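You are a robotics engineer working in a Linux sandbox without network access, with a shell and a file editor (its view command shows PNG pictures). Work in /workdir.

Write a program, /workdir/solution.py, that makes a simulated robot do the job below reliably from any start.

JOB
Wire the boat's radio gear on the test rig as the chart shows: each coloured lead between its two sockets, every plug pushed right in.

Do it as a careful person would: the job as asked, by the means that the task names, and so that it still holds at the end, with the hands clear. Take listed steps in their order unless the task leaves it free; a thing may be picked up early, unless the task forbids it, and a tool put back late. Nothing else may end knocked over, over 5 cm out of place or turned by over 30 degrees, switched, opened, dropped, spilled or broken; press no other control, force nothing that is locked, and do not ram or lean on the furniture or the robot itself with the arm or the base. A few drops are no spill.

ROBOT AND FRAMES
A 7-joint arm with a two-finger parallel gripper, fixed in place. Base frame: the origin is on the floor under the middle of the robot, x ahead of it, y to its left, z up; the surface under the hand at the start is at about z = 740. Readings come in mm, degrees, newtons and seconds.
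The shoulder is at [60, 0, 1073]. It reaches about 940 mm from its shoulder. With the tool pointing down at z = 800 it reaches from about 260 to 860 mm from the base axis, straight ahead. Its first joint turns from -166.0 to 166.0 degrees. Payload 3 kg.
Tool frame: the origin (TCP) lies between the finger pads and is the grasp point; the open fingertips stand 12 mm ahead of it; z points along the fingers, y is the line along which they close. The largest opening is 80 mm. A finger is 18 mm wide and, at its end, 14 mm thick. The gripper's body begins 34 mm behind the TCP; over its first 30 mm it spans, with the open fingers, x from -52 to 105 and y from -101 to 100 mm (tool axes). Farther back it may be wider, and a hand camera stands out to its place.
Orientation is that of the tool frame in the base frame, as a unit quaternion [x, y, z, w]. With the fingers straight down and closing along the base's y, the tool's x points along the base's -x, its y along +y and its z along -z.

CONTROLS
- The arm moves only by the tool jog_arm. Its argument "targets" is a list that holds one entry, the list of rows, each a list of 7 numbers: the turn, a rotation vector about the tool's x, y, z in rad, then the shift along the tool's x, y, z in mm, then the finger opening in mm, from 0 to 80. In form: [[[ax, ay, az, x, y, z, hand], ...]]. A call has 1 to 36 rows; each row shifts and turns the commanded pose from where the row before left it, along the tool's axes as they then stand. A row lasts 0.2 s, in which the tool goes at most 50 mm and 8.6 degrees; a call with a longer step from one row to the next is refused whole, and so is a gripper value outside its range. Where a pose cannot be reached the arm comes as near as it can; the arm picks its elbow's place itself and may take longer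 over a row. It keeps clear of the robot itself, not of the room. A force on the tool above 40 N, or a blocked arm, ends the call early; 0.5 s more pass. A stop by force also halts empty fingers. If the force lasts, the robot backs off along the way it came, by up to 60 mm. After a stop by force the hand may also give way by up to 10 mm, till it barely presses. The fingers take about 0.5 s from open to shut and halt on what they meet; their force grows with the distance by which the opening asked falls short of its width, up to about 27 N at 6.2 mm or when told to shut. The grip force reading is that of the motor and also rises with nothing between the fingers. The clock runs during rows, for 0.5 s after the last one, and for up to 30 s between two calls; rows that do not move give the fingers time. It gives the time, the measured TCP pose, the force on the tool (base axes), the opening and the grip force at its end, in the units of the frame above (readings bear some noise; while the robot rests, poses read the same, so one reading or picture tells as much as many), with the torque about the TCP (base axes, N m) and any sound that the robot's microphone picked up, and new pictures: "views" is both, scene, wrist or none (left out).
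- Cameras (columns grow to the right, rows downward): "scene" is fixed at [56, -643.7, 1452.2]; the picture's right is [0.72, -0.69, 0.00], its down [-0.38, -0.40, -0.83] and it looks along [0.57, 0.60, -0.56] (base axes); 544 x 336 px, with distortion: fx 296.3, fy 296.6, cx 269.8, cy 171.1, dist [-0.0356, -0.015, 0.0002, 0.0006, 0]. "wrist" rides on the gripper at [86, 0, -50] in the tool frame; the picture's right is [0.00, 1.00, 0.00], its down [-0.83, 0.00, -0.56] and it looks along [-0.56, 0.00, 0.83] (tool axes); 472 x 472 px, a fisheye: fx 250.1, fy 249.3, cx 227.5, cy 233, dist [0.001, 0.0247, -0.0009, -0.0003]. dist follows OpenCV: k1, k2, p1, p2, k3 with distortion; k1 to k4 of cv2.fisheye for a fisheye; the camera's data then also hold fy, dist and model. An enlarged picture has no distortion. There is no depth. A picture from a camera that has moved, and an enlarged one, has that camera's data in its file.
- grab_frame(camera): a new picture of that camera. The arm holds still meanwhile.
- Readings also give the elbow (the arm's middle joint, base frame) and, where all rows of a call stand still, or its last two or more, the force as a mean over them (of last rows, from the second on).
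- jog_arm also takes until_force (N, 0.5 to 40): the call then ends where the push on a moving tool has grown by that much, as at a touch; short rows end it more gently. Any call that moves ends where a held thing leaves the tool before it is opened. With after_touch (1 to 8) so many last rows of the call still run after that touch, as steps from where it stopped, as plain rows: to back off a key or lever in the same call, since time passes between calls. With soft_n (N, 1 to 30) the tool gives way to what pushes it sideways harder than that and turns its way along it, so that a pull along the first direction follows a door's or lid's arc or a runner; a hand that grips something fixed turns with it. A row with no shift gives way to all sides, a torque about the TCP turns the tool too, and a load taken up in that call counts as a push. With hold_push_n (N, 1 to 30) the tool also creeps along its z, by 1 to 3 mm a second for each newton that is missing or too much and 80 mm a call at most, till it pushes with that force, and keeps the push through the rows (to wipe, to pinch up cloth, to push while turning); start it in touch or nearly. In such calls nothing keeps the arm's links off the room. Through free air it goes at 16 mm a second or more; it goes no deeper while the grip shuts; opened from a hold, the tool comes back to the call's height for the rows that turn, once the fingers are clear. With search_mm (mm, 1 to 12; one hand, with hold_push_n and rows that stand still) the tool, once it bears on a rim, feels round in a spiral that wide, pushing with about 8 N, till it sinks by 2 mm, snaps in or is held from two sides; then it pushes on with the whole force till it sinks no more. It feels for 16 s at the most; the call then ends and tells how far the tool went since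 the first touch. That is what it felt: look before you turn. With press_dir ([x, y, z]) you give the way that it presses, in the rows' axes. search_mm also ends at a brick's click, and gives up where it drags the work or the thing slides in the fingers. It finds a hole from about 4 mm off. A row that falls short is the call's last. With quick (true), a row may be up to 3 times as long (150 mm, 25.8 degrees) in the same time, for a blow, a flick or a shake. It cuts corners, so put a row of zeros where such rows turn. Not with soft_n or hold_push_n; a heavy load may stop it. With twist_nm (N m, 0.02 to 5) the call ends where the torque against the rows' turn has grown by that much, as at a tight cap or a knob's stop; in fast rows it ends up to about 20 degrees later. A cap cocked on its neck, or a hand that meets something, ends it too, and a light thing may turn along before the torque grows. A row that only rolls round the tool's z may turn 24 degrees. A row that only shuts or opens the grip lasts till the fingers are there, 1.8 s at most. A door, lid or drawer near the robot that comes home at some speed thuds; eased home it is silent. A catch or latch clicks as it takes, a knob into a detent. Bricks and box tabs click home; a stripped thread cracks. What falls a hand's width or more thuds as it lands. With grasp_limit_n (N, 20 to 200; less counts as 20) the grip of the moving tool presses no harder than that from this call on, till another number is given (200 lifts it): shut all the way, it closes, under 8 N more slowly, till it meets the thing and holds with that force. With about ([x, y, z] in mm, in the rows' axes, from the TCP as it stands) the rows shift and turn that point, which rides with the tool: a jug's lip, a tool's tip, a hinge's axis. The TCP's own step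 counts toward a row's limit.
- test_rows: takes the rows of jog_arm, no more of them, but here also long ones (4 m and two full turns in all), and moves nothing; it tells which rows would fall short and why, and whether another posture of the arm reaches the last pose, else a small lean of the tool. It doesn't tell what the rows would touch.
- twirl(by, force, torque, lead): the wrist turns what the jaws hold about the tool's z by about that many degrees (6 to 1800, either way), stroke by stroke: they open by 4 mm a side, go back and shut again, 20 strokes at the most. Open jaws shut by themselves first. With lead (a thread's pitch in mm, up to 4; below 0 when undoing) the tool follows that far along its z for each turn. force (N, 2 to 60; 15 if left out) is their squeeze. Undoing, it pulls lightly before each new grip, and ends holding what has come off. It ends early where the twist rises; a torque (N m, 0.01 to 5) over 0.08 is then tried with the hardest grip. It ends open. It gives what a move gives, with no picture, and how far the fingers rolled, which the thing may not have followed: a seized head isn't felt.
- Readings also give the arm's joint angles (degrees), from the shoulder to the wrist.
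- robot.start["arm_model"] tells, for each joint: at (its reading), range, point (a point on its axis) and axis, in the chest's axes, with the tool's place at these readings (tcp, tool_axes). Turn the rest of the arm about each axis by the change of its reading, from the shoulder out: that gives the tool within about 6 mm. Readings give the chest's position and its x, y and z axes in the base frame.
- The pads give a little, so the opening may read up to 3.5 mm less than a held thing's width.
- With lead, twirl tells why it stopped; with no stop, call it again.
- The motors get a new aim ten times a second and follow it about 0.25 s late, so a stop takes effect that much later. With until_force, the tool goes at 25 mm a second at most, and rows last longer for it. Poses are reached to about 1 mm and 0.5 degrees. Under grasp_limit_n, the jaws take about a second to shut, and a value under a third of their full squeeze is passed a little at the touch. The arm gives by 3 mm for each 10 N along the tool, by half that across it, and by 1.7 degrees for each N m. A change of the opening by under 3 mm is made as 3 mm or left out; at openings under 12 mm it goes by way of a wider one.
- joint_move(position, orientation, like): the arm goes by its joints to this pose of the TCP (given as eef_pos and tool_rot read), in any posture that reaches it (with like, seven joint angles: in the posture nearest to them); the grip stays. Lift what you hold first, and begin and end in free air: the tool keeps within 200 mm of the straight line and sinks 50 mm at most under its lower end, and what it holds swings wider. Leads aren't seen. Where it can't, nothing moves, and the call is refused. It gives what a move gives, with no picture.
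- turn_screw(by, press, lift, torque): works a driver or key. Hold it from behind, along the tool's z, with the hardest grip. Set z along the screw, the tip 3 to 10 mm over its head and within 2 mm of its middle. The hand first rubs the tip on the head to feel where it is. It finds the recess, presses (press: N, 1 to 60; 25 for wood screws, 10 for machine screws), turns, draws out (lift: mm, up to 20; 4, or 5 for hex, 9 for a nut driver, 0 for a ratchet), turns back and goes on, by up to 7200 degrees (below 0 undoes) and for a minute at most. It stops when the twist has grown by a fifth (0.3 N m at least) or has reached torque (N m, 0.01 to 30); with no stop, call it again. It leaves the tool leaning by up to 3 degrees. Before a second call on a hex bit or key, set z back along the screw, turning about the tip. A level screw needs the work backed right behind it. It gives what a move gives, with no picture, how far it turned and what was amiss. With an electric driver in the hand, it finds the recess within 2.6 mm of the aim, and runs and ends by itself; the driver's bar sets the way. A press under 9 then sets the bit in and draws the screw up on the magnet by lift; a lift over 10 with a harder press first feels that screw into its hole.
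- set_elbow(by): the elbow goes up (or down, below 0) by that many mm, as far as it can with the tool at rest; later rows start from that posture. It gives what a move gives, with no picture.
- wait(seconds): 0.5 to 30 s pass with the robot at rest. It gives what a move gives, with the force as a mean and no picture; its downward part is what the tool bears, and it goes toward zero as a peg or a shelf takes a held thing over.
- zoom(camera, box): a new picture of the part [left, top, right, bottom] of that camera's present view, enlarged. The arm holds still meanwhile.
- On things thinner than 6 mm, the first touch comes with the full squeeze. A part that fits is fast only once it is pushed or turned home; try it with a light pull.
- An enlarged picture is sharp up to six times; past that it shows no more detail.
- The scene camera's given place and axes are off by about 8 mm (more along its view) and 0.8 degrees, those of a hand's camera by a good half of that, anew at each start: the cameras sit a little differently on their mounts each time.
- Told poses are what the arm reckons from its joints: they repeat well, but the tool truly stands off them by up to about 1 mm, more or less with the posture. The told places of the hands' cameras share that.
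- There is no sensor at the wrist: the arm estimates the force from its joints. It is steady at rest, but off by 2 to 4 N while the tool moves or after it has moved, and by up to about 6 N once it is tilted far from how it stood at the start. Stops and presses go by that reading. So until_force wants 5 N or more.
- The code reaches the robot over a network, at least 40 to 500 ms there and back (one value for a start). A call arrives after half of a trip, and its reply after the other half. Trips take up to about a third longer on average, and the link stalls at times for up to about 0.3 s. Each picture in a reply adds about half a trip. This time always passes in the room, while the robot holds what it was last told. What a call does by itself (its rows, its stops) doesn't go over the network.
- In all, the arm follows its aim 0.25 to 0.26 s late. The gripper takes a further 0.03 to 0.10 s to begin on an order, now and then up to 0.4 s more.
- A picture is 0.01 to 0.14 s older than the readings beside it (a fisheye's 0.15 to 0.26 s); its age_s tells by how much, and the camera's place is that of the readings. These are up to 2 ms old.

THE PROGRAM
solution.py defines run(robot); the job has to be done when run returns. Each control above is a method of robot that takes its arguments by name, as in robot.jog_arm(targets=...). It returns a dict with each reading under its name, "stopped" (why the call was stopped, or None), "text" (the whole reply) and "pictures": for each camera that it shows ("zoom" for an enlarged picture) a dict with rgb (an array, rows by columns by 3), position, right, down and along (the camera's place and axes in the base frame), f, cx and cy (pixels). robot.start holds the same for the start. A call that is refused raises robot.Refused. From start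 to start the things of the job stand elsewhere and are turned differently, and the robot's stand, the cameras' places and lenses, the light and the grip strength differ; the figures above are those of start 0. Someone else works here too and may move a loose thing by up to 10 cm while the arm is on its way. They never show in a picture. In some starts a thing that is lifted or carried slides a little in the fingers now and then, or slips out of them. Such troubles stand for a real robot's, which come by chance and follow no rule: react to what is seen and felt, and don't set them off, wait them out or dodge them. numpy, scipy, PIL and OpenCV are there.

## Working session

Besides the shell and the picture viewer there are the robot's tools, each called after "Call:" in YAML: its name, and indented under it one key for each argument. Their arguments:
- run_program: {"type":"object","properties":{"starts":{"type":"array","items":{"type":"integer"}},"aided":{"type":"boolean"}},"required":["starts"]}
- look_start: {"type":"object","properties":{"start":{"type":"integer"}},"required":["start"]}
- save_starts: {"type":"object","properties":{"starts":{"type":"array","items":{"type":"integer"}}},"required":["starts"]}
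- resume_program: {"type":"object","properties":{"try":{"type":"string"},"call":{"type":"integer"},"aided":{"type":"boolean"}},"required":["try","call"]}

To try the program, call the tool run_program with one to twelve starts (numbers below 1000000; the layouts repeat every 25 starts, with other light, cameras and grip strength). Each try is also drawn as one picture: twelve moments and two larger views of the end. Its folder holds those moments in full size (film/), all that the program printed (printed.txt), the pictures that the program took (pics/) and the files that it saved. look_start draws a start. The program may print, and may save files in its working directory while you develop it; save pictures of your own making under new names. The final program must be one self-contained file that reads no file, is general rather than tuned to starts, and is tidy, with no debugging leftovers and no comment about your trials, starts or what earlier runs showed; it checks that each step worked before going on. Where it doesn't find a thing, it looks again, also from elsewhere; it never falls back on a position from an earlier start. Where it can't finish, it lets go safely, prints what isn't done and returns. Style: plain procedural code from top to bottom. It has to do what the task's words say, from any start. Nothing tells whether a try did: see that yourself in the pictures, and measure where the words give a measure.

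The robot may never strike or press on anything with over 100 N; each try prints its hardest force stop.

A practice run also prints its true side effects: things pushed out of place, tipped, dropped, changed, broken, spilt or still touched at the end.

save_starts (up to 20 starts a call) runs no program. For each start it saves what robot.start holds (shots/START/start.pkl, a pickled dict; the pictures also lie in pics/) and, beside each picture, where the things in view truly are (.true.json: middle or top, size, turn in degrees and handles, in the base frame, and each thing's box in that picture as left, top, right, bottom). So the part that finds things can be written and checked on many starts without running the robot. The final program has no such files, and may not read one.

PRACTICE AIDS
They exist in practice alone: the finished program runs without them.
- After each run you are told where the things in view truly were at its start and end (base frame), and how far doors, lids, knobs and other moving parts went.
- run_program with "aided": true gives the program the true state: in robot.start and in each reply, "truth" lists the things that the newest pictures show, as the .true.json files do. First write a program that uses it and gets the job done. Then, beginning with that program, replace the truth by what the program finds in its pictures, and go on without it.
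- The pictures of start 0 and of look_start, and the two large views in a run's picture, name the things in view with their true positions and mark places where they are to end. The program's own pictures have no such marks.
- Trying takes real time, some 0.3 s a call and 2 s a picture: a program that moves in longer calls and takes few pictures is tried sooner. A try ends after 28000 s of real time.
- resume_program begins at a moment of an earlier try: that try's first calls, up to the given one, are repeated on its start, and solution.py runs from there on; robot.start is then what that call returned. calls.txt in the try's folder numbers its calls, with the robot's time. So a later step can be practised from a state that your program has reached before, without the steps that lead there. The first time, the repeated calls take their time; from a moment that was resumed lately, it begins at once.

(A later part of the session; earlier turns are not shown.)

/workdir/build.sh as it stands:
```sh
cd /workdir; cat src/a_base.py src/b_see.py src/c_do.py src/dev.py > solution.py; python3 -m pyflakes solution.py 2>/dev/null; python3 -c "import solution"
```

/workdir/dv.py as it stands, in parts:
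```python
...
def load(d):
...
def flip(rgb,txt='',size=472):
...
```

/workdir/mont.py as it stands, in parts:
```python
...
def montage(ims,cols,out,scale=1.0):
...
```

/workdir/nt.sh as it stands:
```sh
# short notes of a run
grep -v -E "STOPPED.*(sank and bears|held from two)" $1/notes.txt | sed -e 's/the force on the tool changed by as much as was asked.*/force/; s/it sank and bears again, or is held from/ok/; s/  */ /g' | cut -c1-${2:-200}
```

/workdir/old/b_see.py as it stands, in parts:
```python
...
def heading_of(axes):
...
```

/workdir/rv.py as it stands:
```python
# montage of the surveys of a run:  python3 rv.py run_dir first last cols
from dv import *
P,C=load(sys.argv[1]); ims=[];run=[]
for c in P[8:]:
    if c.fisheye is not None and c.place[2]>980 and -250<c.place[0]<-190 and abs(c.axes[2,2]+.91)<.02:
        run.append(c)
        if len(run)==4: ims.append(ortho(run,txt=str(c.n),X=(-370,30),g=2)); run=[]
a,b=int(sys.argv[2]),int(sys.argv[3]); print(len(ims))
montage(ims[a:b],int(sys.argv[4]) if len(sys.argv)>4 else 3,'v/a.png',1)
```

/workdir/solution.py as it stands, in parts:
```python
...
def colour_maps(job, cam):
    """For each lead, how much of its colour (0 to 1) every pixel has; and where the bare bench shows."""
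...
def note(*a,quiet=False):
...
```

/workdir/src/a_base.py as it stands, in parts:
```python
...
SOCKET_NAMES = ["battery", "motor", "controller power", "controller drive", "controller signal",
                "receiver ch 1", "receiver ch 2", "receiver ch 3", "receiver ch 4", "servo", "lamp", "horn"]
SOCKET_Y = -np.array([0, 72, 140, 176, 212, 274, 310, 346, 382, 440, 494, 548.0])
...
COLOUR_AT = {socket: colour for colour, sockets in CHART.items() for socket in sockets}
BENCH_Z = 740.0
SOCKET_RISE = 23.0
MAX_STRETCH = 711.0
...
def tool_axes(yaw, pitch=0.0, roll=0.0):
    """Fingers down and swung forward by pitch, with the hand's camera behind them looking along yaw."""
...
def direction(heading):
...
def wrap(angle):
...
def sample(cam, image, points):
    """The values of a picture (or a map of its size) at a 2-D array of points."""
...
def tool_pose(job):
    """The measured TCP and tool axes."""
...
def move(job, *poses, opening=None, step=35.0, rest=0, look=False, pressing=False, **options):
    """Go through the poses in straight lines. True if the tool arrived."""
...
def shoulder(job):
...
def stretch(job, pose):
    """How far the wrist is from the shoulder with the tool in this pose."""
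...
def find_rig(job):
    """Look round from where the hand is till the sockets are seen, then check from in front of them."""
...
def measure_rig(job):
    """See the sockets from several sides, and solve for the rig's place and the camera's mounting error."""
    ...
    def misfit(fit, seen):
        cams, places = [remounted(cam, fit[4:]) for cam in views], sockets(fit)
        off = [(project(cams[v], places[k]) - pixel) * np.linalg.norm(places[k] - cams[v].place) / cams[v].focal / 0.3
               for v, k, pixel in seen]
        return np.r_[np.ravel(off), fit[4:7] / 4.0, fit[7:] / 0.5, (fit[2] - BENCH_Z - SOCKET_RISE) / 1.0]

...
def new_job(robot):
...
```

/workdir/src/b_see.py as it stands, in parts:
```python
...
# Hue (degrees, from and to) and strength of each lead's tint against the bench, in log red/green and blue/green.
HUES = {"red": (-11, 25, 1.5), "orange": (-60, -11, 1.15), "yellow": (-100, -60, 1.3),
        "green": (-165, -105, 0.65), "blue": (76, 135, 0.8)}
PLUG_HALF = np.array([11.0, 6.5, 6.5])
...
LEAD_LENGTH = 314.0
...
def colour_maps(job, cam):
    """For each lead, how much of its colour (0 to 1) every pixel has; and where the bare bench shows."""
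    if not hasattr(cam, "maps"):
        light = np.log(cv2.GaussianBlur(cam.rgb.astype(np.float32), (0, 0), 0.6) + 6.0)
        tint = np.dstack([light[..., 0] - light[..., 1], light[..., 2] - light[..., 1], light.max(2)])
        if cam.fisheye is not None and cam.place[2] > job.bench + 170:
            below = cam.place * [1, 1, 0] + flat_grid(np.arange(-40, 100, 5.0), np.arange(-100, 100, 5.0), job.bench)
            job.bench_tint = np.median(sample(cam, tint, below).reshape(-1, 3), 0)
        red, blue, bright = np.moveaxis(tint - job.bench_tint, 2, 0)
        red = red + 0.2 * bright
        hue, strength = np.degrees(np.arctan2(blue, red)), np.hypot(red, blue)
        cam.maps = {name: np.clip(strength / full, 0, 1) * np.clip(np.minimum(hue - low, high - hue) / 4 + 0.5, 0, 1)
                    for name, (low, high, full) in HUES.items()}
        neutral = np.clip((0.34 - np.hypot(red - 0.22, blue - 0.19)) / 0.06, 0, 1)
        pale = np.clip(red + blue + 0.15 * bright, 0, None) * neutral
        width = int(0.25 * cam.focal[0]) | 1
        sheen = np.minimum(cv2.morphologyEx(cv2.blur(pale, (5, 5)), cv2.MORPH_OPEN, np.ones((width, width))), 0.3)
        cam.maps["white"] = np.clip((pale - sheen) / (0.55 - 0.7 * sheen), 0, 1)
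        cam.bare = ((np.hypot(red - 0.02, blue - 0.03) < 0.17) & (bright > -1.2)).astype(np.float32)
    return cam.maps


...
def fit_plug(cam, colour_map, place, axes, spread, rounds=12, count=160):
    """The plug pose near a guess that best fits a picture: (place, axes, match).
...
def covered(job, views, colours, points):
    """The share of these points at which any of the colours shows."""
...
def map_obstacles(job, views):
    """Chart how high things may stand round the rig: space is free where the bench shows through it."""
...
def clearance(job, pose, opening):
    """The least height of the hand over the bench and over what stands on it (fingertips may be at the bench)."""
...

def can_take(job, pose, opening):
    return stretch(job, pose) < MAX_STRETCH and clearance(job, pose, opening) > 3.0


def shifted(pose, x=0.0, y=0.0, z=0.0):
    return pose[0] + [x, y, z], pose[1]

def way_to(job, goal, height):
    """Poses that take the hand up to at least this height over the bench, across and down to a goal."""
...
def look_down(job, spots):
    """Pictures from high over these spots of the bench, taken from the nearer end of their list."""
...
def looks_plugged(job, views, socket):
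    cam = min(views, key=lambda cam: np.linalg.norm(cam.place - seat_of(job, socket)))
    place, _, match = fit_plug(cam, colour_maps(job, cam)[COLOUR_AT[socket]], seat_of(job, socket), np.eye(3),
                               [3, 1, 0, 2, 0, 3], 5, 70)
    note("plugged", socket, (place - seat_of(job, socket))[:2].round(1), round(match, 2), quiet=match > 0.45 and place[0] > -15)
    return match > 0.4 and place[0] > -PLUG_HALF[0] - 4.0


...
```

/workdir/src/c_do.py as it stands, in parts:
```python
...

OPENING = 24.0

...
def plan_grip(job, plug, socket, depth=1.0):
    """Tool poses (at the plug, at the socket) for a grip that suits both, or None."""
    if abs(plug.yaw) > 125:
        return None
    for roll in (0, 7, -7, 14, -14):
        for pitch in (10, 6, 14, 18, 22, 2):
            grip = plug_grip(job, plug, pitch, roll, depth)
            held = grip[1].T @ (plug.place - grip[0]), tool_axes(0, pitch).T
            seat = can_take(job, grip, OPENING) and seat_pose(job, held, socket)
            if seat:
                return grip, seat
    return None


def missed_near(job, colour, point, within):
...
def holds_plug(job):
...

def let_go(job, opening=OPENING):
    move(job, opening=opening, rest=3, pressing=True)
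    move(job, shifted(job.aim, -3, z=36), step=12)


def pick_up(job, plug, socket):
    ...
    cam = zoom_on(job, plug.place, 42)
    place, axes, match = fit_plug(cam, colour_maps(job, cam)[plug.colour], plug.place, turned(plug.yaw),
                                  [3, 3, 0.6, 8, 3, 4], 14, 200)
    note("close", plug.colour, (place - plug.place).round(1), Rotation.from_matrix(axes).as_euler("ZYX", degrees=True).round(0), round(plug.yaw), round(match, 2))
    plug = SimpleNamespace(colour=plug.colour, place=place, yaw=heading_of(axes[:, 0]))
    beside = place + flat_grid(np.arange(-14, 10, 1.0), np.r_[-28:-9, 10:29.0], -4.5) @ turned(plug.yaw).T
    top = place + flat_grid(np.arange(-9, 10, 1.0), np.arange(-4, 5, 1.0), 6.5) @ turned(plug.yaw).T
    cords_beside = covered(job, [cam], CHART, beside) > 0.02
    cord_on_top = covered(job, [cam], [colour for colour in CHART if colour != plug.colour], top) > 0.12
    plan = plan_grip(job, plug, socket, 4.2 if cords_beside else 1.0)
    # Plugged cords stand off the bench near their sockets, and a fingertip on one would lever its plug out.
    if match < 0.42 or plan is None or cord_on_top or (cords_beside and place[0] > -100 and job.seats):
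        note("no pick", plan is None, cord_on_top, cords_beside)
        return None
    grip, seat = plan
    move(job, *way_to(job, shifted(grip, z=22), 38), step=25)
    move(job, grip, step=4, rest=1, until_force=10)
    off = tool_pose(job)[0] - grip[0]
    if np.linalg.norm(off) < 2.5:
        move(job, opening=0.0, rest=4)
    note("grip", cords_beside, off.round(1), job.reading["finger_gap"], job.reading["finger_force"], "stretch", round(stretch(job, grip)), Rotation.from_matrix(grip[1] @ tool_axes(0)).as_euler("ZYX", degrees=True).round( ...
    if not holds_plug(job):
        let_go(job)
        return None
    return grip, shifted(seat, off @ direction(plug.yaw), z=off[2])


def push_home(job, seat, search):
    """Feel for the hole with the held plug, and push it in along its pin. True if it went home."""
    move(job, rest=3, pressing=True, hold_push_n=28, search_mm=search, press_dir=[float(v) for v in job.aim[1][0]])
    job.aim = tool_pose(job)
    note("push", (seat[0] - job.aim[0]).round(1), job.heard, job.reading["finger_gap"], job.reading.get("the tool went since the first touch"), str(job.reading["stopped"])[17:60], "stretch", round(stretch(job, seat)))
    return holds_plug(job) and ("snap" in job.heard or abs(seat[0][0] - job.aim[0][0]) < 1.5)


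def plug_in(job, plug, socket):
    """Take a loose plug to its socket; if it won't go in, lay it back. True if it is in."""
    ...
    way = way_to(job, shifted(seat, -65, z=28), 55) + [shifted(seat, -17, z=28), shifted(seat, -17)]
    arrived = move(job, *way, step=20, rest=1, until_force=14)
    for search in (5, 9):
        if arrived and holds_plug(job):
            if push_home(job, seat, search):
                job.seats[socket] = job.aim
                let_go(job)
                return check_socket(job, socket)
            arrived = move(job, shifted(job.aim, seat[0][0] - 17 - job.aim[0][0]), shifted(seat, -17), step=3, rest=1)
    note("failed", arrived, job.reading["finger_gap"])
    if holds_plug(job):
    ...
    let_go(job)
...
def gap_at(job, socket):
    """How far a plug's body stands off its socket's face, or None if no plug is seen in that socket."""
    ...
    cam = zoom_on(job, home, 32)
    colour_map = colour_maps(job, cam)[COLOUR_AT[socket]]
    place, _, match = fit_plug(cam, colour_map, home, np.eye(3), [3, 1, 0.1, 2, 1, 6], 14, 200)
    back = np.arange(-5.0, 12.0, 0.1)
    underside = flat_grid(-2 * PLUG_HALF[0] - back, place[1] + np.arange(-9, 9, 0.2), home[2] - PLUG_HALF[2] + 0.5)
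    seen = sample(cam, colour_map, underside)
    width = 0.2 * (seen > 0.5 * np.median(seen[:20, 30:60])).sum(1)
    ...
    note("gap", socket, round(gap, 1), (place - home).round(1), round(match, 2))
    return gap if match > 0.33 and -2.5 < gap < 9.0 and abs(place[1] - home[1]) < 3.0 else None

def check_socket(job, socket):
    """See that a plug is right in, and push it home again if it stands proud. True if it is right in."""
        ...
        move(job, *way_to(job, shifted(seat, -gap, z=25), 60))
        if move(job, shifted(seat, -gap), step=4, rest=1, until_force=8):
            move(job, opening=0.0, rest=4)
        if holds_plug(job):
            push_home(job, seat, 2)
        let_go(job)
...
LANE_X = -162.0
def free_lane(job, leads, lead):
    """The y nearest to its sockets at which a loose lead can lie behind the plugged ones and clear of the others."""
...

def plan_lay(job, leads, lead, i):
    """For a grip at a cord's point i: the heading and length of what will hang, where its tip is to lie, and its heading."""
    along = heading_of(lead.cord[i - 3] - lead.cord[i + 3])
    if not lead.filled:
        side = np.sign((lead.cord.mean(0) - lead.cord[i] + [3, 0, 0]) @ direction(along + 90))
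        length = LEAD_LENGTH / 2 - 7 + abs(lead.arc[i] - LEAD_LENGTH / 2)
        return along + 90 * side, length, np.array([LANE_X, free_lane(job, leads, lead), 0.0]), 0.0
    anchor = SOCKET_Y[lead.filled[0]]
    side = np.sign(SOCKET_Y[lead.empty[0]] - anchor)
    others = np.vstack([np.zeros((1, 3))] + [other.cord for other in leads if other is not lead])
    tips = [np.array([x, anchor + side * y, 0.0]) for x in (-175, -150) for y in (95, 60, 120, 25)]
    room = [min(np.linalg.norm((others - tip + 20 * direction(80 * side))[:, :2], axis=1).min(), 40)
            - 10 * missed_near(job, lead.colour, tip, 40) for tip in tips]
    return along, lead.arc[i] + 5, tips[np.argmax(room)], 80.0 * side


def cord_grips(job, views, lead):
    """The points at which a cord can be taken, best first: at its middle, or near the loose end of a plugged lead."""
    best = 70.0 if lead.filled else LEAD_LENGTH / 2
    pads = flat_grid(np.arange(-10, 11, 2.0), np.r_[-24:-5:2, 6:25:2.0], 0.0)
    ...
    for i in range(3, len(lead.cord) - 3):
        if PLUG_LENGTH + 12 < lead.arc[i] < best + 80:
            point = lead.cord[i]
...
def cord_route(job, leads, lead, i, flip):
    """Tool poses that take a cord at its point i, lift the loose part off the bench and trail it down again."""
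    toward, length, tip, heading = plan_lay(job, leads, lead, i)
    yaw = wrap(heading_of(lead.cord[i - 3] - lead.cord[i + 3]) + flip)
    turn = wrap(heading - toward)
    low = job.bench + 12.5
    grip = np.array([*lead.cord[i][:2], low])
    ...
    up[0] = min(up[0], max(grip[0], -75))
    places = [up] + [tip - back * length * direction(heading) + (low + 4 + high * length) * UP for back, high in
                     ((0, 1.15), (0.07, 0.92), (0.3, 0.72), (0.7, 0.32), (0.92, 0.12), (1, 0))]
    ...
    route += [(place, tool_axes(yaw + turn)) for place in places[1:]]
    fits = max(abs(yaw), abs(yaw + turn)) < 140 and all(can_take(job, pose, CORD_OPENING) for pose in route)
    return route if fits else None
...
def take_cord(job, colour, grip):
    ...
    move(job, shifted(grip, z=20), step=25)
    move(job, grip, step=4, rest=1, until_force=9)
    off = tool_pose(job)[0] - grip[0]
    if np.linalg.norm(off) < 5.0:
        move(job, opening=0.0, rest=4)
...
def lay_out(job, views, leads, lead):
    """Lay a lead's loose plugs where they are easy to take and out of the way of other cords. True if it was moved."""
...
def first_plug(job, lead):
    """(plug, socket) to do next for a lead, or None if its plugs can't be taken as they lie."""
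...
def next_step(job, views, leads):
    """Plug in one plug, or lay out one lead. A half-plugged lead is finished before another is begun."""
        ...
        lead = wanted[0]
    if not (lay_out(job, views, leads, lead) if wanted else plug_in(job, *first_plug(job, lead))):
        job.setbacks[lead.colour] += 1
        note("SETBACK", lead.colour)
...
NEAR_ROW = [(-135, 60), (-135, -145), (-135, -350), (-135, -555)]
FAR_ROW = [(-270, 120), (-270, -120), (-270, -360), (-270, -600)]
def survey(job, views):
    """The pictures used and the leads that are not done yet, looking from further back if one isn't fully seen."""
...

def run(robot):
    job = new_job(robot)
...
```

```bash
cd /workdir && python3 - <<'E'
from dv import *
import solution as S
P,C=load('runs/010_start14')
for n in (143,144,145,146):
    k,kw,r=C[n]; print(n+1,k,len(kw.get('targets',[[]])[0]),{a:b for a,b in kw.items() if a!='targets'},r.get('time'),r.get('eef_pos'),r.get('contact_force'),r.get('joint angles'))
z=[r['eef_pos'][2] for k,kw,r in C if kw.get('until_force')==9]; print(z,[r['contact_force'][2] for k,kw,r in C if kw.get('until_force')==9])
import collections
T=collections.Counter();t=0
for k,kw,r in C:
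    if 'time' not in r: continue
    key=(kw.get('until_force'),kw.get('views'),'hold' if 'hold_push_n' in kw else '')
    T[key]+=r['time']-t;t=r['time']
print({k:round(v) for k,v in T.items()})
ims=[]
for run,idx,col in (('010_start14',138,'orange'),('010_start14',125,'white'),('010_start0',134,'white'),('010_start14',69,'green')):
    P,C=load('runs/'+run); job=SimpleNamespace(bench=P[-1].bench)
    S.colour_maps(job,P[12]); c=P[idx]; m=S.colour_maps(job,c)[col]
    ims+=[flip(c.rgb,col,380),flip(np.dstack([m*255]*3).astype(np.uint8),'',380)]
montage(ims,4,'v/a.png',1)
E
sh nt.sh runs/010_start0 130 | grep -A12 "^\[32[0-5]"  | head -14
```

```text
144 zoom 0 {'camera': 'wrist', 'box': [150, 175, 298, 322]} None None None None
145 jog_arm 2 {'views': 'none'} 391.7 [426.1, -169.9, 771.7] [-0.2, 0.8, 1.1] [-88.8, 34.1, 51.0, 146.6, -70.3, 27.8, -62.0]
146 jog_arm 6 {'views': 'none', 'until_force': 9} 393.6 [427.4, -169.8, 752.5] [1.3, 1.2, 1.3] [-85.1, 37.1, 46.7, 144.7, -74.7, 27.3, -58.7]
147 jog_arm 4 {'views': 'none'} 395.2 [427.4, -169.9, 752.4] [1.4, 1.1, 1.3] [-85.1, 37.1, 46.7, 144.6, -74.7, 27.3, -58.7]
[754.7, 752.4, 752.3, 752.5, 752.2, 752.8, 752.4, 752.4, 752.3] [5.5, 2.5, 2.8, 1.3, 2.6, 2.0, 0.5, 3.4, 3.2]
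{(None, 'wrist', ''): 270, (None, 'none', ''): 363, (9, 'none', ''): 17, (10, 'none', ''): 131, (14, 'none', ''): 126, (None, 'none', 'hold'): 109, (12, 'none', ''): 8, (8, 'none', ''): 2}
[320|128] SCENE [0, 1, 2, 3, 5, 7, 8, 9, 10, 11] w79(-185,-247,3|0.72)(-178,-335,-12|0.74)
[320|128] PLAN w0.2:
[322|129] close white [-0.3 -0.1 0.7] [ 1. -3. 1.] 3 0.67
[325|129] grip False [-0.6 -0.3 -0.1] 12.4 26.7 stretch 423 [ 1. -10. 0.]
[327|129] push [ 4.1 1.5 -1.7] 12.4 [3.8, -0.2, 1.4] stretch 590
[328|129] failed False 12.4
[331|129] SETBACK white
[336|133] SCENE [0, 1, 2, 3, 5, 7, 8, 9, 10, 11] w79(-185,-245,6|0.71)(-170,-335,-16|0.74)
[336|133] PLAN w0.2:
[338|134] close white [ 0. -0.1 0.6] [ 4. -3. 0.] 6 0.66
[341|134] grip False [0.2 0.6 0.2] 12.4 26.7 stretch 424 [ 4. -10. 0.]
[343|134] push [-0.5 1.5 -0.7] snap 12.1 [8.3, 0.0, 0.5] ok t stretch 591
[347|135] gap 4 -1.9 [-0.4 0.1 0. ] 0.65
[351|139] SCENE [0, 1, 2, 3, 4, 5, 7, 8, 9, 10, 11] w71(-155,-333,-81|0.73)
```

View /workdir/v/a.png

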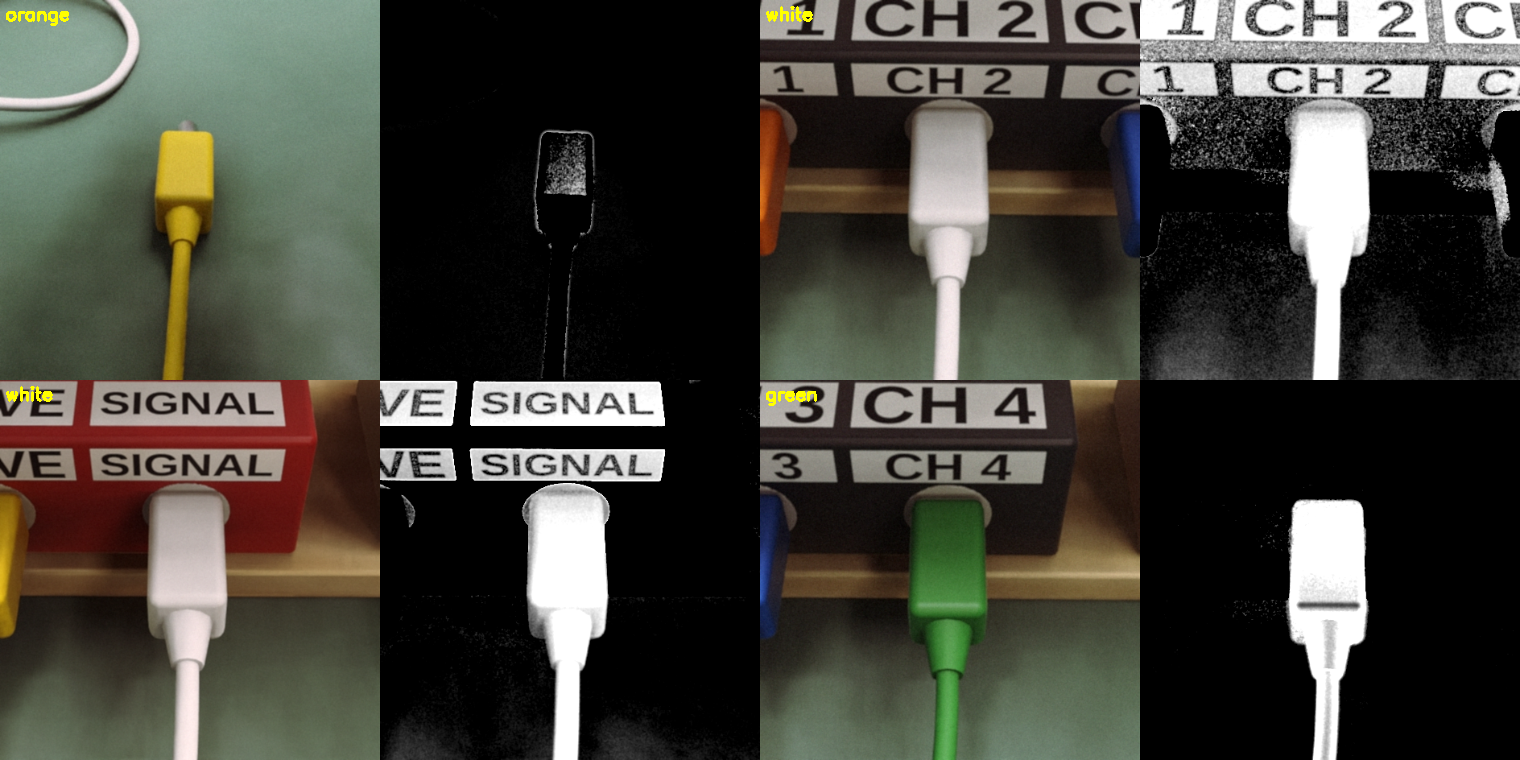

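```bash
cd /workdir && python3 - <<'E'
from dv import *
for run,ns in (('010_start0',(326,327,328,342,343)),('010_start14',(115,116,117,118,119,133,134))):
    P,C=load('runs/'+run)
    for n in ns:
        k,kw,r=C[n-1]; print(n,r['time'],r['eef_pos'],r['tool_rot'],r['contact_force'],r.get('mean force'),r['wrist_torque'],r['text'].split('\n')[-1][:150] if 'hold_push_n' in kw else '')
E
```

```text
326 885.7 [712.1, 207.4, 770.4] [-0.001, 0.996, 0.0, 0.087] [-0.7, -2.3, 0.1] None [0.16, -0.18, 0.32] 
327 903.5 [724.4, 206.0, 772.7] [-0.006, 0.996, -0.018, 0.084] [-6.8, -0.4, -2.4] [-7.29, -3.1, 0.14] [0.21, 0.08, 0.18] chest axes: [[1.0, 0.0, 0.0], [0.0, 1.0, -0.0001], [0.0, 0.0001, 1.0]]
328 905.5 [714.5, 203.9, 773.2] [0.005, 0.996, -0.001, 0.091] [0.1, -2.3, 0.7] None [0.28, -0.05, 0.14] 
342 948.0 [712.4, 207.5, 771.7] [0.001, 0.996, 0.002, 0.087] [0.5, -2.0, -0.8] None [0.13, -0.01, 0.19] 
343 952.4 [729.8, 206.0, 772.1] [-0.001, 0.998, -0.004, 0.069] [-0.6, -2.7, -1.1] [-9.54, -3.78, 0.88] [0.11, -0.15, 0.2] stopped in row 3: it sank and bears again, or is held from two sides; the commanded pose is now the measured one
115 301.0 [710.6, 21.2, 769.8] [0.001, 0.996, -0.002, 0.087] [-0.1, 0.1, 2.5] None [0.04, -0.03, 0.05] 
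116 312.2 [725.8, 22.0, 770.9] [0.004, 0.997, -0.005, 0.071] [-0.7, 1.7, 0.9] [-9.95, 0.15, 0.97] [-0.15, -0.1, 0.0] stopped in row 3: it sank and bears again, or is held from two sides; the commanded pose is now the measured one
117 314.4 [710.8, 21.4, 769.9] [0.002, 0.996, 0.0, 0.085] [0.6, -0.5, 2.2] None [0.01, 0.07, 0.13] 
118 322.9 [723.3, 21.9, 771.8] [-0.001, 0.998, -0.001, 0.066] [-0.9, 0.4, 1.0] [-7.6, -0.25, 3.0] [-0.05, 0.14, 0.08] stopped in row 3: it sank and bears again, or is held from two sides; the commanded pose is now the measured one
119 324.8 [710.1, 21.1, 769.0] [-0.001, 0.996, 0.0, 0.089] [1.2, -0.6, 1.0] None [0.11, 0.14, 0.12] 
133 366.4 [711.8, 21.4, 771.3] [-0.002, 0.996, -0.002, 0.087] [0.4, 0.8, 1.6] None [-0.02, 0.15, 0.06] 
134 370.9 [727.3, 21.9, 770.7] [-0.003, 0.997, -0.002, 0.076] [-1.2, -0.4, 1.6] [-9.25, -0.62, 3.24] [0.13, 0.08, 0.04] stopped in row 3: it sank and bears again, or is held from two sides; the commanded pose is now the measured one
```

```bash
cd /workdir && python3 - <<'E'
s=open('src/b_see.py').read()
s=s.replace('"red": (-11, 25, 1.5), "orange": (-60, -11, 1.15), "yellow": (-100, -60, 1.3)','"red": (-10, 25, 1.5), "orange": (-55, -10, 1.15), "yellow": (-100, -55, 1.2)')
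s=s.replace("        cam.bare = (","        cam.strength = strength\n        cam.bare = (")
s=s.replace("place[0] > -PLUG_HALF[0] - 4.0","place[0] > -PLUG_HALF[0] - 6.0").replace("place[0] > -15)","place[0] > -17)")
open('src/b_see.py','w').write(s)
s=open('src/a_base.py').read()
s=s.replace("(fit[2] - BENCH_Z - SOCKET_RISE) / 1.0]","(fit[2] - BENCH_Z - SOCKET_RISE) / 0.3]")
open('src/a_base.py','w').write(s)
s=open('src/c_do.py').read()
s=s.replace("OPENING = 24.0","OPENING = 22.0")
s=s.replace('''def let_go(job, opening=OPENING):''','''def land(job, pose):
    """Come down to a pose from a little over it, stopping at a touch. Gives how far off the pose the tool ends."""
    move(job, *(shifted(pose, z=z) for z in (5, 3, 2, 1, 0)), step=4, rest=1, until_force=9)
    return tool_pose(job)[0] - pose[0]


def let_go(job, opening=OPENING):''')
s=s.replace('''    move(job, grip, step=4, rest=1, until_force=10)
    off = tool_pose(job)[0] - grip[0]
''','''    off = land(job, grip)
''').replace('''    move(job, grip, step=4, rest=1, until_force=9)
    off = tool_pose(job)[0] - grip[0]
''','''    off = land(job, grip)
''').replace('''        if move(job, shifted(seat, -gap), step=4, rest=1, until_force=8):
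''','''        if np.linalg.norm(land(job, shifted(seat, -gap))) < 2.5:
''')
s=s.replace("cord_on_top = covered(","cord_on_top = cords_beside and covered(")
a=s.index("def push_home("); b=s.index("def plug_in(")
s=s[:a]+'''def push_in(job, seat, **search):
    """Push the held plug along its pin. Gives how far short of its seat it ends, 0 if it was heard to snap in."""
    move(job, rest=5, pressing=True, hold_push_n=28, press_dir=[float(v) for v in job.aim[1][0]], **search)
    job.aim = tool_pose(job)
    note("push", (seat[0] - job.aim[0]).round(1), job.heard, job.reading["finger_gap"], job.reading.get("the tool went since the first touch"), str(job.reading["stopped"])[17:60], "stretch", round(stretch(job, seat)))
    return 0.0 if "snap" in job.heard else abs(seat[0][0] - job.aim[0][0])


def insert(job, seat):
    """From just before its socket, feel for the hole with the held plug and push it home. True if it went in."""
    for width in (5, 9):
        short = push_in(job, seat, search_mm=width)
        found = short < 7.5
        if found and short > 0.0 and holds_plug(job):
            short = push_in(job, seat)
        if short < 1.5 or not holds_plug(job):
            break
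        move(job, shifted(job.aim, seat[0][0] - 17 - job.aim[0][0]), step=3, rest=1)
        move(job, shifted(seat, -17), step=3, rest=1)
        if found:
            break
    return short < 1.5 and holds_plug(job)


'''+s[b:]
a=s.index("    arrived = move(job, *way, step=20"); b=s.index('    note("failed"')
s=s[:a]+'''    arrived = move(job, *way, step=20, rest=1, until_force=14)
    if arrived and holds_plug(job) and insert(job, seat):
        job.seats[socket] = job.aim
        let_go(job)
        return check_socket(job, socket)
'''+s[b:]
s=s.replace("push_home(job, seat, 2)","push_in(job, seat)")
s=s.replace('''    colour_map = colour_maps(job, cam)[COLOUR_AT[socket]]
    place, _, match = fit_plug(cam, colour_map, home''','''    place, _, match = fit_plug(cam, colour_maps(job, cam)[COLOUR_AT[socket]], home''')
s=s.replace("seen = sample(cam, colour_map, underside)","seen = sample(cam, cam.strength, underside)")
s=s.replace("match > 0.33 and -2.5 < gap < 9.0","match > 0.33 and gap < 9.0")
s=s.replace("low = job.bench + 12.5","low = job.bench + 12.8")
open('src/c_do.py','w').write(s)
E
sh build.sh; python3 - <<'E'
from dv import *
import solution as S,re
for run in ('010_start14','010_start0'):
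    P,C=load('runs/'+run); job=SimpleNamespace(bench=P[-1].bench,socket_z=P[-1].bench+23); S.colour_maps(job,P[12]); out=[]
    S.move=lambda *a,**k:0; S.way_to=lambda *a:[]; S.within_reach=lambda *a:0
    for l in open(f'runs/{run}/notes.txt'):
        m=re.match(r'\[\d+\|(\d+)\] gap (\d+) (\S+)',l)
        if m:
            S.zoom_on=lambda *a:P[int(m[1])-1]; k=int(m[2]); out.append((k,round(S.gap_at(job,k),1)))
    print(' '.join(f'{k}:{g}' for k,g in sorted(out)))
E
```

```text
0:-0.4 0:-0.2 1:0.2 1:0.4 2:0.0 2:0.6 3:0.0 3:0.1 4:-0.9 4:-0.2 5:0.6 5:0.9 6:-0.9 6:-0.8 6:-0.2 6:0.2 6:0.2 7:0.0 7:0.4 8:0.5 8:0.9 8:1.2 9:0.6 9:0.8 10:0.5 10:0.9 11:0.7 11:1.0
0:0.3 0:0.3 1:-0.2 1:0.2 2:0.1 2:0.4 3:0.1 3:0.3 4:-1.1 4:-1.1 5:0.6 5:0.7 6:-0.5 6:-0.1 7:0.3 7:0.5 8:0.3 8:0.5 9:0.6 9:1.0 10:0.8 10:0.9 11:0.6 11:0.7
```

Call:
run_program:
  starts: [19,2,9,23]

```text
start 19: the program ran to its end; ended at 842 s after 328 calls; force stops 0; side effects: none; picture: runs/011_start19/film.png
truly, at the start (base frame, mm): red lead middle [685.0, -153.0, 743.0]; red plug middle [750.0, -213.0, 746.0], turned -150.0 degrees; red plug middle [705.0, -239.0, 746.0], turned -150.0 degrees; yellow lead middle [813.0, -197.0, 743.0]; yellow plug middle [900.0, -191.0, 746.0], turned -103.0 degrees; yellow plug middle [888.0, -241.0, 746.0], turned -103.0 degrees; white lead middle [539.0, -373.0, 743.0]; white plug middle [616.0, -415.0, 746.0], turned -135.0 degrees; white plug middle [579.0, -451.0, 746.0], turned -135.0 degrees; orange lead middle [578.0, -272.0, 743.0]; orange plug middle [652.0, -320.0, 746.0], turned -141.0 degrees; orange plug middle [611.0, -353.0, 746.0], turned -141.0 degrees; blue lead middle [345.0, -607.0, 743.0]; blue plug middle [422.0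, -648.0, 746.0], turned -135.0 degrees; blue plug middle [385.0, -685.0, 746.0], turned -135.0 degrees; green lead middle [436.0, -369.0, 743.0]
truly, at the end (base frame, mm): red lead middle [708.0, -288.0, 755.0]; red plug middle [813.0, -293.0, 763.0], turned -135.0 degrees; red plug middle [714.0, -391.0, 763.0], turned -135.0 degrees; yellow lead middle [668.0, -323.0, 753.0]; yellow plug middle [688.0, -417.0, 764.0], turned -135.0 degrees; white lead middle [571.0, -420.0, 752.0]; white plug middle [663.0, -442.0, 763.0], turned -135.0 degrees; white plug middle [594.0, -512.0, 763.0], turned -135.0 degrees; orange lead middle [510.0, -492.0, 756.0]; orange plug middle [619.0, -486.0, 763.0], turned -135.0 degrees; blue lead middle [462.0, -537.0, 753.0]; blue plug middle [568.0, -537.0, 763.0], turned -135.0 degrees; green lead middle [432.0, -570.0, 753.0]; green plug middle [543.0, -563.0, 763.0], turned -135.0 degrees; green plug middle [425.0, -680.0, 763.0], turned -135.0 degrees
setbacks 0 moves 7

start 2: the program ran to its end; ended at 856 s after 328 calls; force stops 0; side effects: none; picture: runs/011_start2/film.png
truly, at the start (base frame, mm): red lead middle [348.0, 480.0, 743.0]; red plug middle [394.0, 554.0, 746.0], turned -49.0 degrees; red plug middle [429.0, 515.0, 746.0], turned -49.0 degrees; yellow lead middle [388.0, 637.0, 743.0]; yellow plug middle [403.0, 723.0, 746.0], turned -28.0 degrees; yellow plug middle [449.0, 699.0, 746.0], turned -28.0 degrees; white lead middle [500.0, 360.0, 744.0]; white plug middle [531.0, 442.0, 747.0], turned -37.0 degrees; white plug middle [572.0, 410.0, 746.0], turned -38.0 degrees; orange lead middle [511.0, 435.0, 743.0]; orange plug middle [541.0, 517.0, 746.0], turned -38.0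 degrees; orange plug middle [582.0, 485.0, 746.0], turned -38.0 degrees; blue lead middle [733.0, 105.0, 743.0]; blue plug middle [781.0, 178.0, 746.0], turned -50.0 degrees; blue plug middle [814.0, 138.0, 746.0], turned -50.0 degrees; green lead middle [625.0, 303.0, 743.0]
truly, at the end (base frame, mm): red lead middle [465.0, 531.0, 754.0]; red plug middle [469.0, 636.0, 763.0], turned -45.0 degrees; red plug middle [568.0, 537.0, 763.0], turned -45.0 degrees; yellow lead middle [500.0, 492.0, 751.0]; yellow plug middle [520.0, 585.0, 763.0], turned -45.0 degrees; yellow plug middle [594.0, 512.0, 763.0], turned -45.0 degrees; white lead middle [597.0, 394.0, 752.0]; white plug middle [619.0, 486.0, 763.0], turned -45.0 degrees; white plug middle [688.0, 417.0, 763.0], turned -45.0 degrees; orange lead middle [669.0, 333.0, 755.0]; orange plug middle [663.0, 442.0, 763.0], turned -44.0 degrees; orange plug middle [780.0, 325.0, 764.0], turned -45.0 degrees; blue lead middle [713.0, 286.0, 752.0]; blue plug middle [714.0, 391.0, 763.0], turned -45.0 degrees; blue plug middle [819.0, 287.0, 763.0], turned -45.0 degrees; green lead middle [747.0, 255.0, 755.0]
setbacks 0 moves 7

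start 9: the program ran to its end; ended at 915 s after 330 calls; force stops 0; side effects: none; picture: runs/011_start9/film.png
truly, at the start (base frame, mm): red lead middle [242.0, 706.0, 743.0]; red plug middle [305.0, 767.0, 746.0], turned -63.0 degrees; red plug middle [329.0, 720.0, 746.0], turned -63.0 degrees; yellow lead middle [194.0, 712.0, 744.0]; yellow plug middle [202.0, 799.0, 746.0], turned -23.0 degrees; yellow plug middle [250.0, 779.0, 747.0], turned -23.0 degrees; white lead middle [440.0, 523.0, 743.0]; white plug middle [489.0, 596.0, 746.0], turned -51.0 degrees; white plug middle [521.0, 555.0, 746.0], turned -51.0 degrees; orange lead middle [262.0, 557.0, 743.0]; orange plug middle [311.0, 630.0, 746.0], turned -51.0 degrees; orange plug middle [343.0, 589.0, 746.0], turned -51.0 degrees; blue lead middle [682.0, 288.0, 743.0]; blue plug middle [698.0, 373.0, 746.0], turned -28.0 degrees; blue plug middle [744.0, 349.0, 746.0], turned -28.0 degrees; green lead middle [532.0, 360.0, 743.0]
truly, at the end (base frame, mm): red lead middle [323.0, 673.0, 754.0]; red plug middle [328.0, 778.0, 763.0], turned -45.0 degrees; red plug middle [427.0, 679.0, 763.0], turned -45.0 degrees; yellow lead middle [359.0, 633.0, 752.0]; yellow plug middle [379.0, 727.0, 763.0], turned -45.0 degrees; yellow plug middle [452.0, 653.0, 763.0], turned -45.0 degrees; white lead middle [455.0, 536.0, 752.0]; white plug middle [478.0, 628.0, 763.0], turned -45.0 degrees; white plug middle [547.0, 559.0, 763.0], turned -45.0 degrees; orange lead middle [528.0, 474.0, 755.0]; orange plug middle [522.0, 584.0, 763.0], turned -45.0 degrees; orange plug middle [639.0, 467.0, 763.0], turned -45.0 degrees; blue lead middle [571.0, 428.0, 752.0]; blue plug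 middle [572.0, 533.0, 763.0], turned -45.0 degrees; blue plug middle [677.0, 428.0, 763.0], turned -45.0 degrees; green lead middle [606.0, 397.0, 752.0]
setbacks 0 moves 7

start 23: the program ran to its end; ended at 2301 s after 916 calls; force stops 0; side effects: none; picture: runs/011_start23/film.png
truly, at the start (base frame, mm): red lead middle [287.0, 514.0, 744.0]; red plug middle [292.0, 602.0, 746.0], turned -20.0 degrees; red plug middle [341.0, 584.0, 747.0], turned -20.0 degrees; yellow lead middle [192.0, 673.0, 743.0]; yellow plug middle [237.0, 748.0, 746.0], turned -48.0 degrees; yellow plug middle [272.0, 710.0, 746.0], turned -48.0 degrees; white lead middle [430.0, 417.0, 743.0]; white plug middle [470.0, 464.0, 746.0], turned -26.0 degrees; white plug middle [517.0, 441.0, 746.0], turned -26.0 degrees; orange lead middle [337.0, 579.0, 744.0]; orange plug middle [376.0, 662.0, 746.0], turned -51.0 degrees; orange plug middle [409.0, 621.0, 746.0], turned -51.0 degrees; blue lead middle [538.0, 263.0, 743.0]; blue plug middle [599.0, 325.0, 746.0], turned -62.0 degrees; blue plug middle [624.0, 279.0, 746.0], turned -62.0 degrees; green lead middle [411.0, 313.0, 743.0]
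truly, at the end (base frame, mm): red lead middle [287.0, 514.0, 744.0]; red plug middle [292.0, 602.0, 746.0], turned -20.0 degrees; red plug middle [341.0, 584.0, 747.0], turned -20.0 degrees; yellow lead middle [192.0, 673.0, 743.0]; yellow plug middle [237.0, 748.0, 746.0], turned -48.0 degrees; yellow plug middle [272.0, 710.0, 746.0], turned -48.0 degrees; white lead middle [488.0, 445.0, 749.0]; white plug middle [383.0, 438.0, 747.0], turned 112.0 degrees; white plug middle [583.0, 523.0, 763.0], turned -44.0 degrees; orange lead middle [337.0, 579.0, 744.0]; orange plug middle [376.0, 662.0, 746.0], turned -51.0 degrees; orange plug middle [409.0, 621.0, 746.0], turned -51.0 degrees; blue lead middle [607.0, 392.0, 752.0]; blue plug middle [608.0, 498.0, 763.0], turned -45.0 degrees; blue plug middle [712.0, 393.0, 763.0], turned -45.0 degrees; green lead middle [641.0, 361.0, 753.0]
Not done: the red lead is not right in the battery socket.
Not done: the yellow lead is not right in the motor socket.
Not done: the red lead is not right in the controller power socket.
Not done: the yellow lead is not right in the controller drive socket.
Not done: the white lead is not right in the controller signal socket.
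Not done: the orange lead is not right in the receiver ch 1 socket.
Not done: the white lead is not right in the receiver ch 2 socket.
Not done: the blue lead is not right in the receiver ch 3 socket.
Not done: the green lead is not right in the receiver ch 4 socket.
Not done: the orange lead is not right in the servo socket.
Not done: the blue lead is not right in the lamp socket.
Not done: the green lead is not right in the horn socket.
setbacks 1 moves 54
```

```bash
cd /workdir; python3 an.py runs/011_start{19,2,9}; sh nt.sh runs/011_start23 | grep -v -E "cross" | sed -n '38,62p' | cut -c1-260; python3 rv.py runs/011_start23 0 15 3
```

```text
== runs/011_start19 rig [ 821.3 -300.7 0. ] -44.98 763.0 mou | final gaps [-0.2, 0.1, 0.4, 0.2, 0.0, 0.5, 0.1, 0.4, 0.2, 0.9, 0.4, 0.1]
  [164|69] gap 6 -1.4 [-0.2 0.5 0. ] 0.64
== runs/011_start2 rig [478.1 644. 0. ] 44.95 763.0 mount [ | final gaps [0.8, 0.9, 0.5, 0.5, 0.4, 0.7, 0.5, 0.7, 0.5, 0.5, 0.2, -0.2]

== runs/011_start9 rig [335.2 783.6 0. ] 44.99 763.0 mount  | final gaps [0.2, 0.2, 0.3, 0.5, 0.4, 0.4, 0.5, 0.3, 0.4, 0.3, 0.7, 0.2]

[110|52] grip False [ 0.4 0.2 -0.5] 12.2 31.9 stretch 491 [ 93. -10. 0.]
[112|52] push [ 1.1 0.4 -0.6] snap 12.2 [5.3, 5.3, 0.5] ok t stretch 628
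[116|53] gap 8 0.6 [-0.2 0. -0. ] 0.75
[120|57] SCENE [7, 8, 10, 11] r79(-162,-49,25|0.79)(-139,-96,25|0.75) y79(-98,94,-4|0.63)(-101,42,-1|0.66) w79(-174,-461,10|0.74)(-185,-495,31|0.80) o79(-60,-66,-5|0.72)(-67,-118,-6|0.70)
[120|57] PLAN r3.2:ryo y4.3:roy w2.3:w o3.7:ro
[122|58] cord white [-286. -420. 743.] 64 1.0 0.5
[125|58] pinch [-0.2 0.9 0. ] 2.3
[127|58] lay True 2.3 [-313. -230. 758.] 90
[135|62] SCENE [7, 8, 10, 11] r79(-162,-49,26|0.79)(-140,-97,25|0.74) y79(-98,94,-3|0.64)(-101,42,-2|0.65) w79(-196,-207,36|0.77)(-183,-251,47|0.82) o79(-60,-66,-6|0.73)(-66,-118,-7|0.69)
[135|62] PLAN r3.2:ryo y4.3:roy w0.2: o3.7:ro
[137|63] close white [-0.2 0. 0.4] [45. -2. 0.] 47 0.76
[140|63] grip False [ 0.2 -0.4 0.3] 12.2 32.3 stretch 471 [ 45. -10. -0.]
[142|63] push [ 0.1 0.4 -0.7] snap 12.2 [5.3, 5.3, 0.5] ok t stretch 625
[146|64] gap 6 -0.7 [-1. 0. 0.] 0.65
[150|68] SCENE [6, 7, 8, 10, 11] r79(-162,-49,26|0.79)(-140,-97,25|0.75) y79(-98,94,-4|0.62)(-101,42,-1|0.67) w71(-160,-194,130|0.81) o79(-61,-66,-6|0.70)(-66,-118,-9|0.70)
[150|68] PLAN r3.2:ryo y4.3:roy w-10.0:w o3.7:ro
[152|69] cord white [-147. -250. 743.] 52 1.0 0.4
[155|69] pinch [0.7 0.4 0.4] 2.5
[157|69] lay True 2.5 [-188. -289. 758.] 80
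[165|73] SCENE [6, 7, 8, 10, 11] r79(-162,-49,26|0.79)(-140,-97,25|0.75) y79(-98,93,-3|0.63)(-100,42,-2|0.67) w71(-210,-233,160|0.76) o79(-60,-66,-5|0.72)(-66,-118,-7|0.71)
[165|73] PLAN r3.2:ryo y4.3:roy w-10.0:w o3.7:ro
[167|74] cord white [-172. -277. 743.] 80 1.0 0.4
[170|74] pinch [ 0.6 -0.4 0.4] 1.6
[172|74] lay True 1.6 [-188. -289. 758.] 80
[180|78] SCENE [6, 7, 8, 10, 11] r79(-162,-49,26|0.79)(-140,-97,24|0.74) y79(-98,93,-4|0.64)(-101,42,-2|0.67) w71(-211,-229,155|0.76) o79(-60,-66,-6|0.72)(-66,-118,-7|0.69)
61
```

View /workdir/v/a.png

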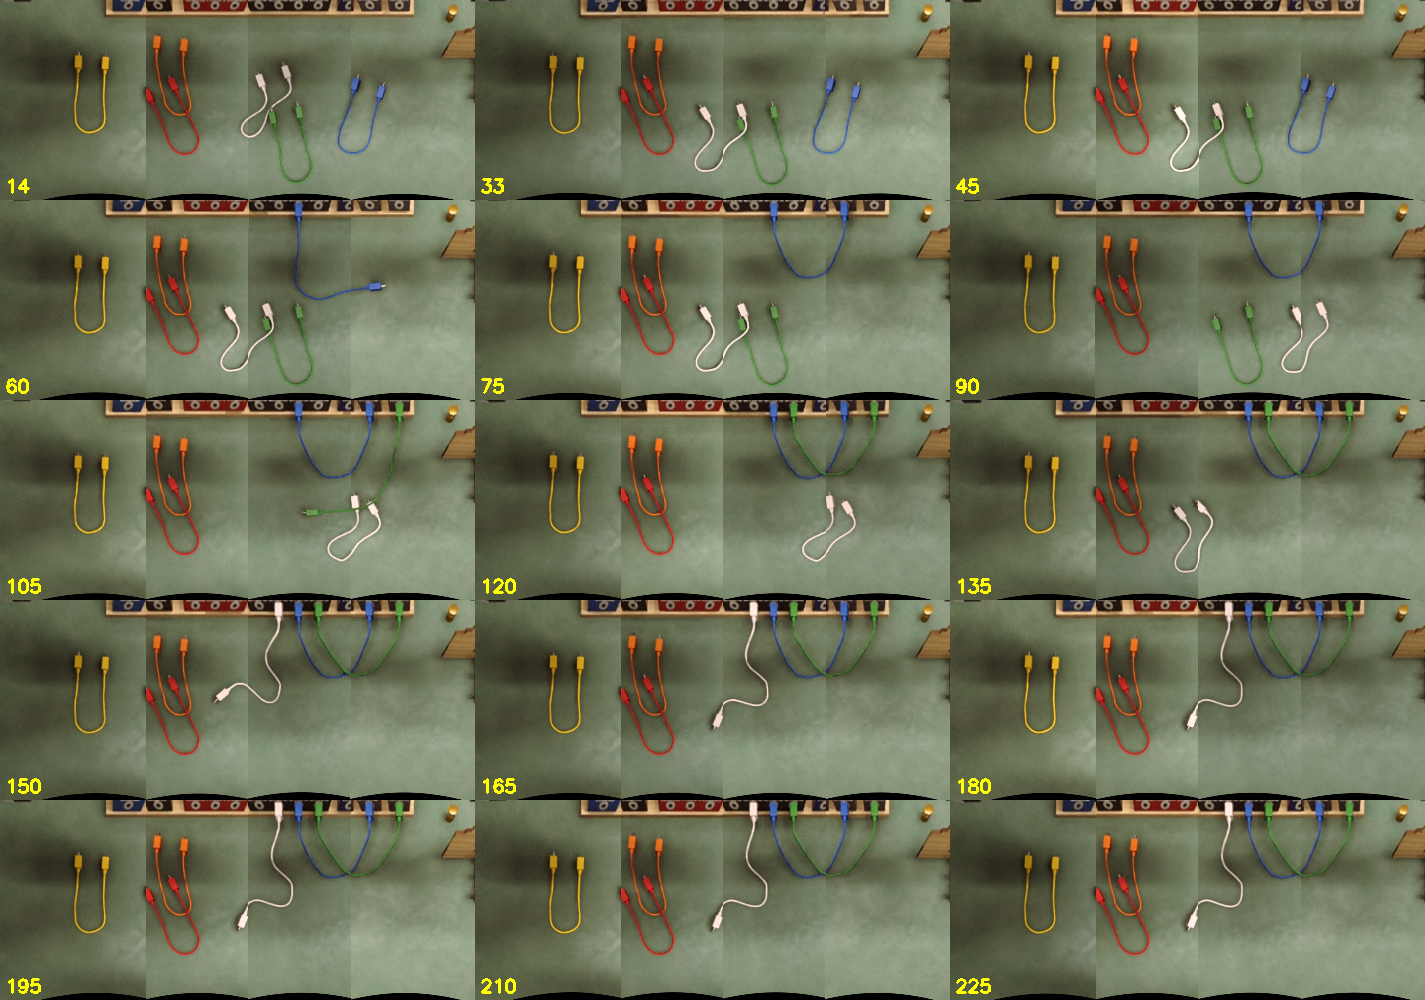

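```bash
cd /workdir && python3 - <<'E'
s=open('src/b_see.py').read()
s=s.replace('''def can_take(job, pose, opening):
    return stretch(job, pose) < MAX_STRETCH and clearance(job, pose, opening) > 3.0
''','''def can_take(job, pose, opening):
    """True if the arm reaches a pose, the wrist turns that far, and the hand has room there."""
    yaw = heading_of(-pose[1][:, 0])
    turns = abs(yaw) < 165 and abs(yaw - heading_of(pose[0] - shoulder(job))) < 140
    return turns and stretch(job, pose) < MAX_STRETCH and clearance(job, pose, opening) > 3.0
''')
open('src/b_see.py','w').write(s)
s=open('src/c_do.py').read()
s=s.replace('''    if abs(plug.yaw) > 125:
        return None
''','')
a=s.index("def plan_lay("); b=s.index("def cord_grips(")
s=s[:a]+'''def plan_lay(job, leads, lead, i):
    """For a grip at a cord's point i: the heading and length of what will hang, the turn to give it, and where its tip is to lie."""
    along = heading_of(lead.cord[i - 3] - lead.cord[i + 3])
    if not lead.filled:
        toward = along + 90 * np.sign((lead.cord.mean(0) - lead.cord[i] + [3, 0, 0]) @ direction(along + 90))
        length = LEAD_LENGTH / 2 - 7 + abs(lead.arc[i] - LEAD_LENGTH / 2)
        return toward, length, wrap(-toward), np.array([LANE_X, free_lane(job, leads, lead), 0.0])
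    anchor = SOCKET_Y[lead.filled[0]]
    side = np.sign(SOCKET_Y[lead.empty[0]] - anchor)
    heading = side * (70, 40, 90)[job.moves[lead.colour] % 3]
    others = np.vstack([np.zeros((1, 3))] + [other.cord for other in leads if other is not lead])
    tips = [np.array([x, anchor + side * y, 0.0]) for x in (-170, -150) for y in (95, 60, 120, 25)]
    room = [min(np.linalg.norm((others - tip + 20 * direction(heading))[:, :2], axis=1).min(), 40)
            - 10 * missed_near(job, lead.colour, tip, 40) for tip in tips]
    bend = wrap(lead.plugs[0].yaw - along) if lead.plugs else 0.0
    return along + bend / 2, lead.arc[i] + 5, wrap(heading - along - bend), tips[np.argmax(room)]


'''+s[b:]
s=s.replace("best = 70.0 if lead.filled","best = 60.0 if lead.filled").replace("< lead.arc[i] < best + 80","< lead.arc[i] < best + 85")
s=s.replace("    toward, length, tip, heading = plan_lay(job, leads, lead, i)\n","    toward, length, turn, tip = plan_lay(job, leads, lead, i)\n").replace("    turn = wrap(heading - toward)\n","")
s=s.replace("tip - back * length * direction(heading)","tip - back * length * direction(toward + turn)")
s=s.replace("fits = max(abs(yaw), abs(yaw + turn)) < 140 and all(","fits = abs(yaw + turn) < 180 and all(")
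s=s.replace('''    if not (lay_out(job, views, leads, lead) if wanted else plug_in(job, *first_plug(job, lead))):
        job.setbacks''','''        progress = lay_out(job, views, leads, lead) and job.moves[lead.colour] < 4
    else:
        progress = plug_in(job, *first_plug(job, lead))
    if not progress:
        job.setbacks''')
a=s.index("def run(robot)")
s=s[:a]+'''def wire(job):
    """Survey and take a step, over and over, till every lead is plugged in or given up."""
    for _ in range(80):
        views, leads = survey(job, look_down(job, NEAR_ROW))
        if not leads:
            return
        seen = [lead for lead in leads if len(lead.cord) >= 8]
        if seen:
            next_step(job, views, seen)


def run(robot):
    job = new_job(robot)
    if not any(find_rig(job) and measure_rig(job) for _ in range(3)):
        print("Not done: the rig's sockets were not found, so no lead is plugged in.")
        return
    views = look_down(job, NEAR_ROW) + look_down(job, FAR_ROW)
    job.lens = views[0]
    map_obstacles(job, views)
    for _ in range(3):
        wire(job)
        plugged = sorted(job.seats)
        right_in = [socket for socket in plugged if check_socket(job, socket)]
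        if len(job.seats) == len(plugged):
            break
    move(job, *way_to(job, (np.array([-260, SOCKET_Y[5], job.bench + 200]), tool_axes(0)), 120), opening=80)
    for socket, colour in sorted(COLOUR_AT.items()):
        if socket not in right_in:
            print(f"Not done: the {colour} lead is not right in the {SOCKET_NAMES[socket]} socket.")
    print("setbacks", sum(job.setbacks.values()), "moves", sum(job.moves.values()))
'''
open('src/c_do.py','w').write(s)
E
sh build.sh
```

```text
(no output)
```

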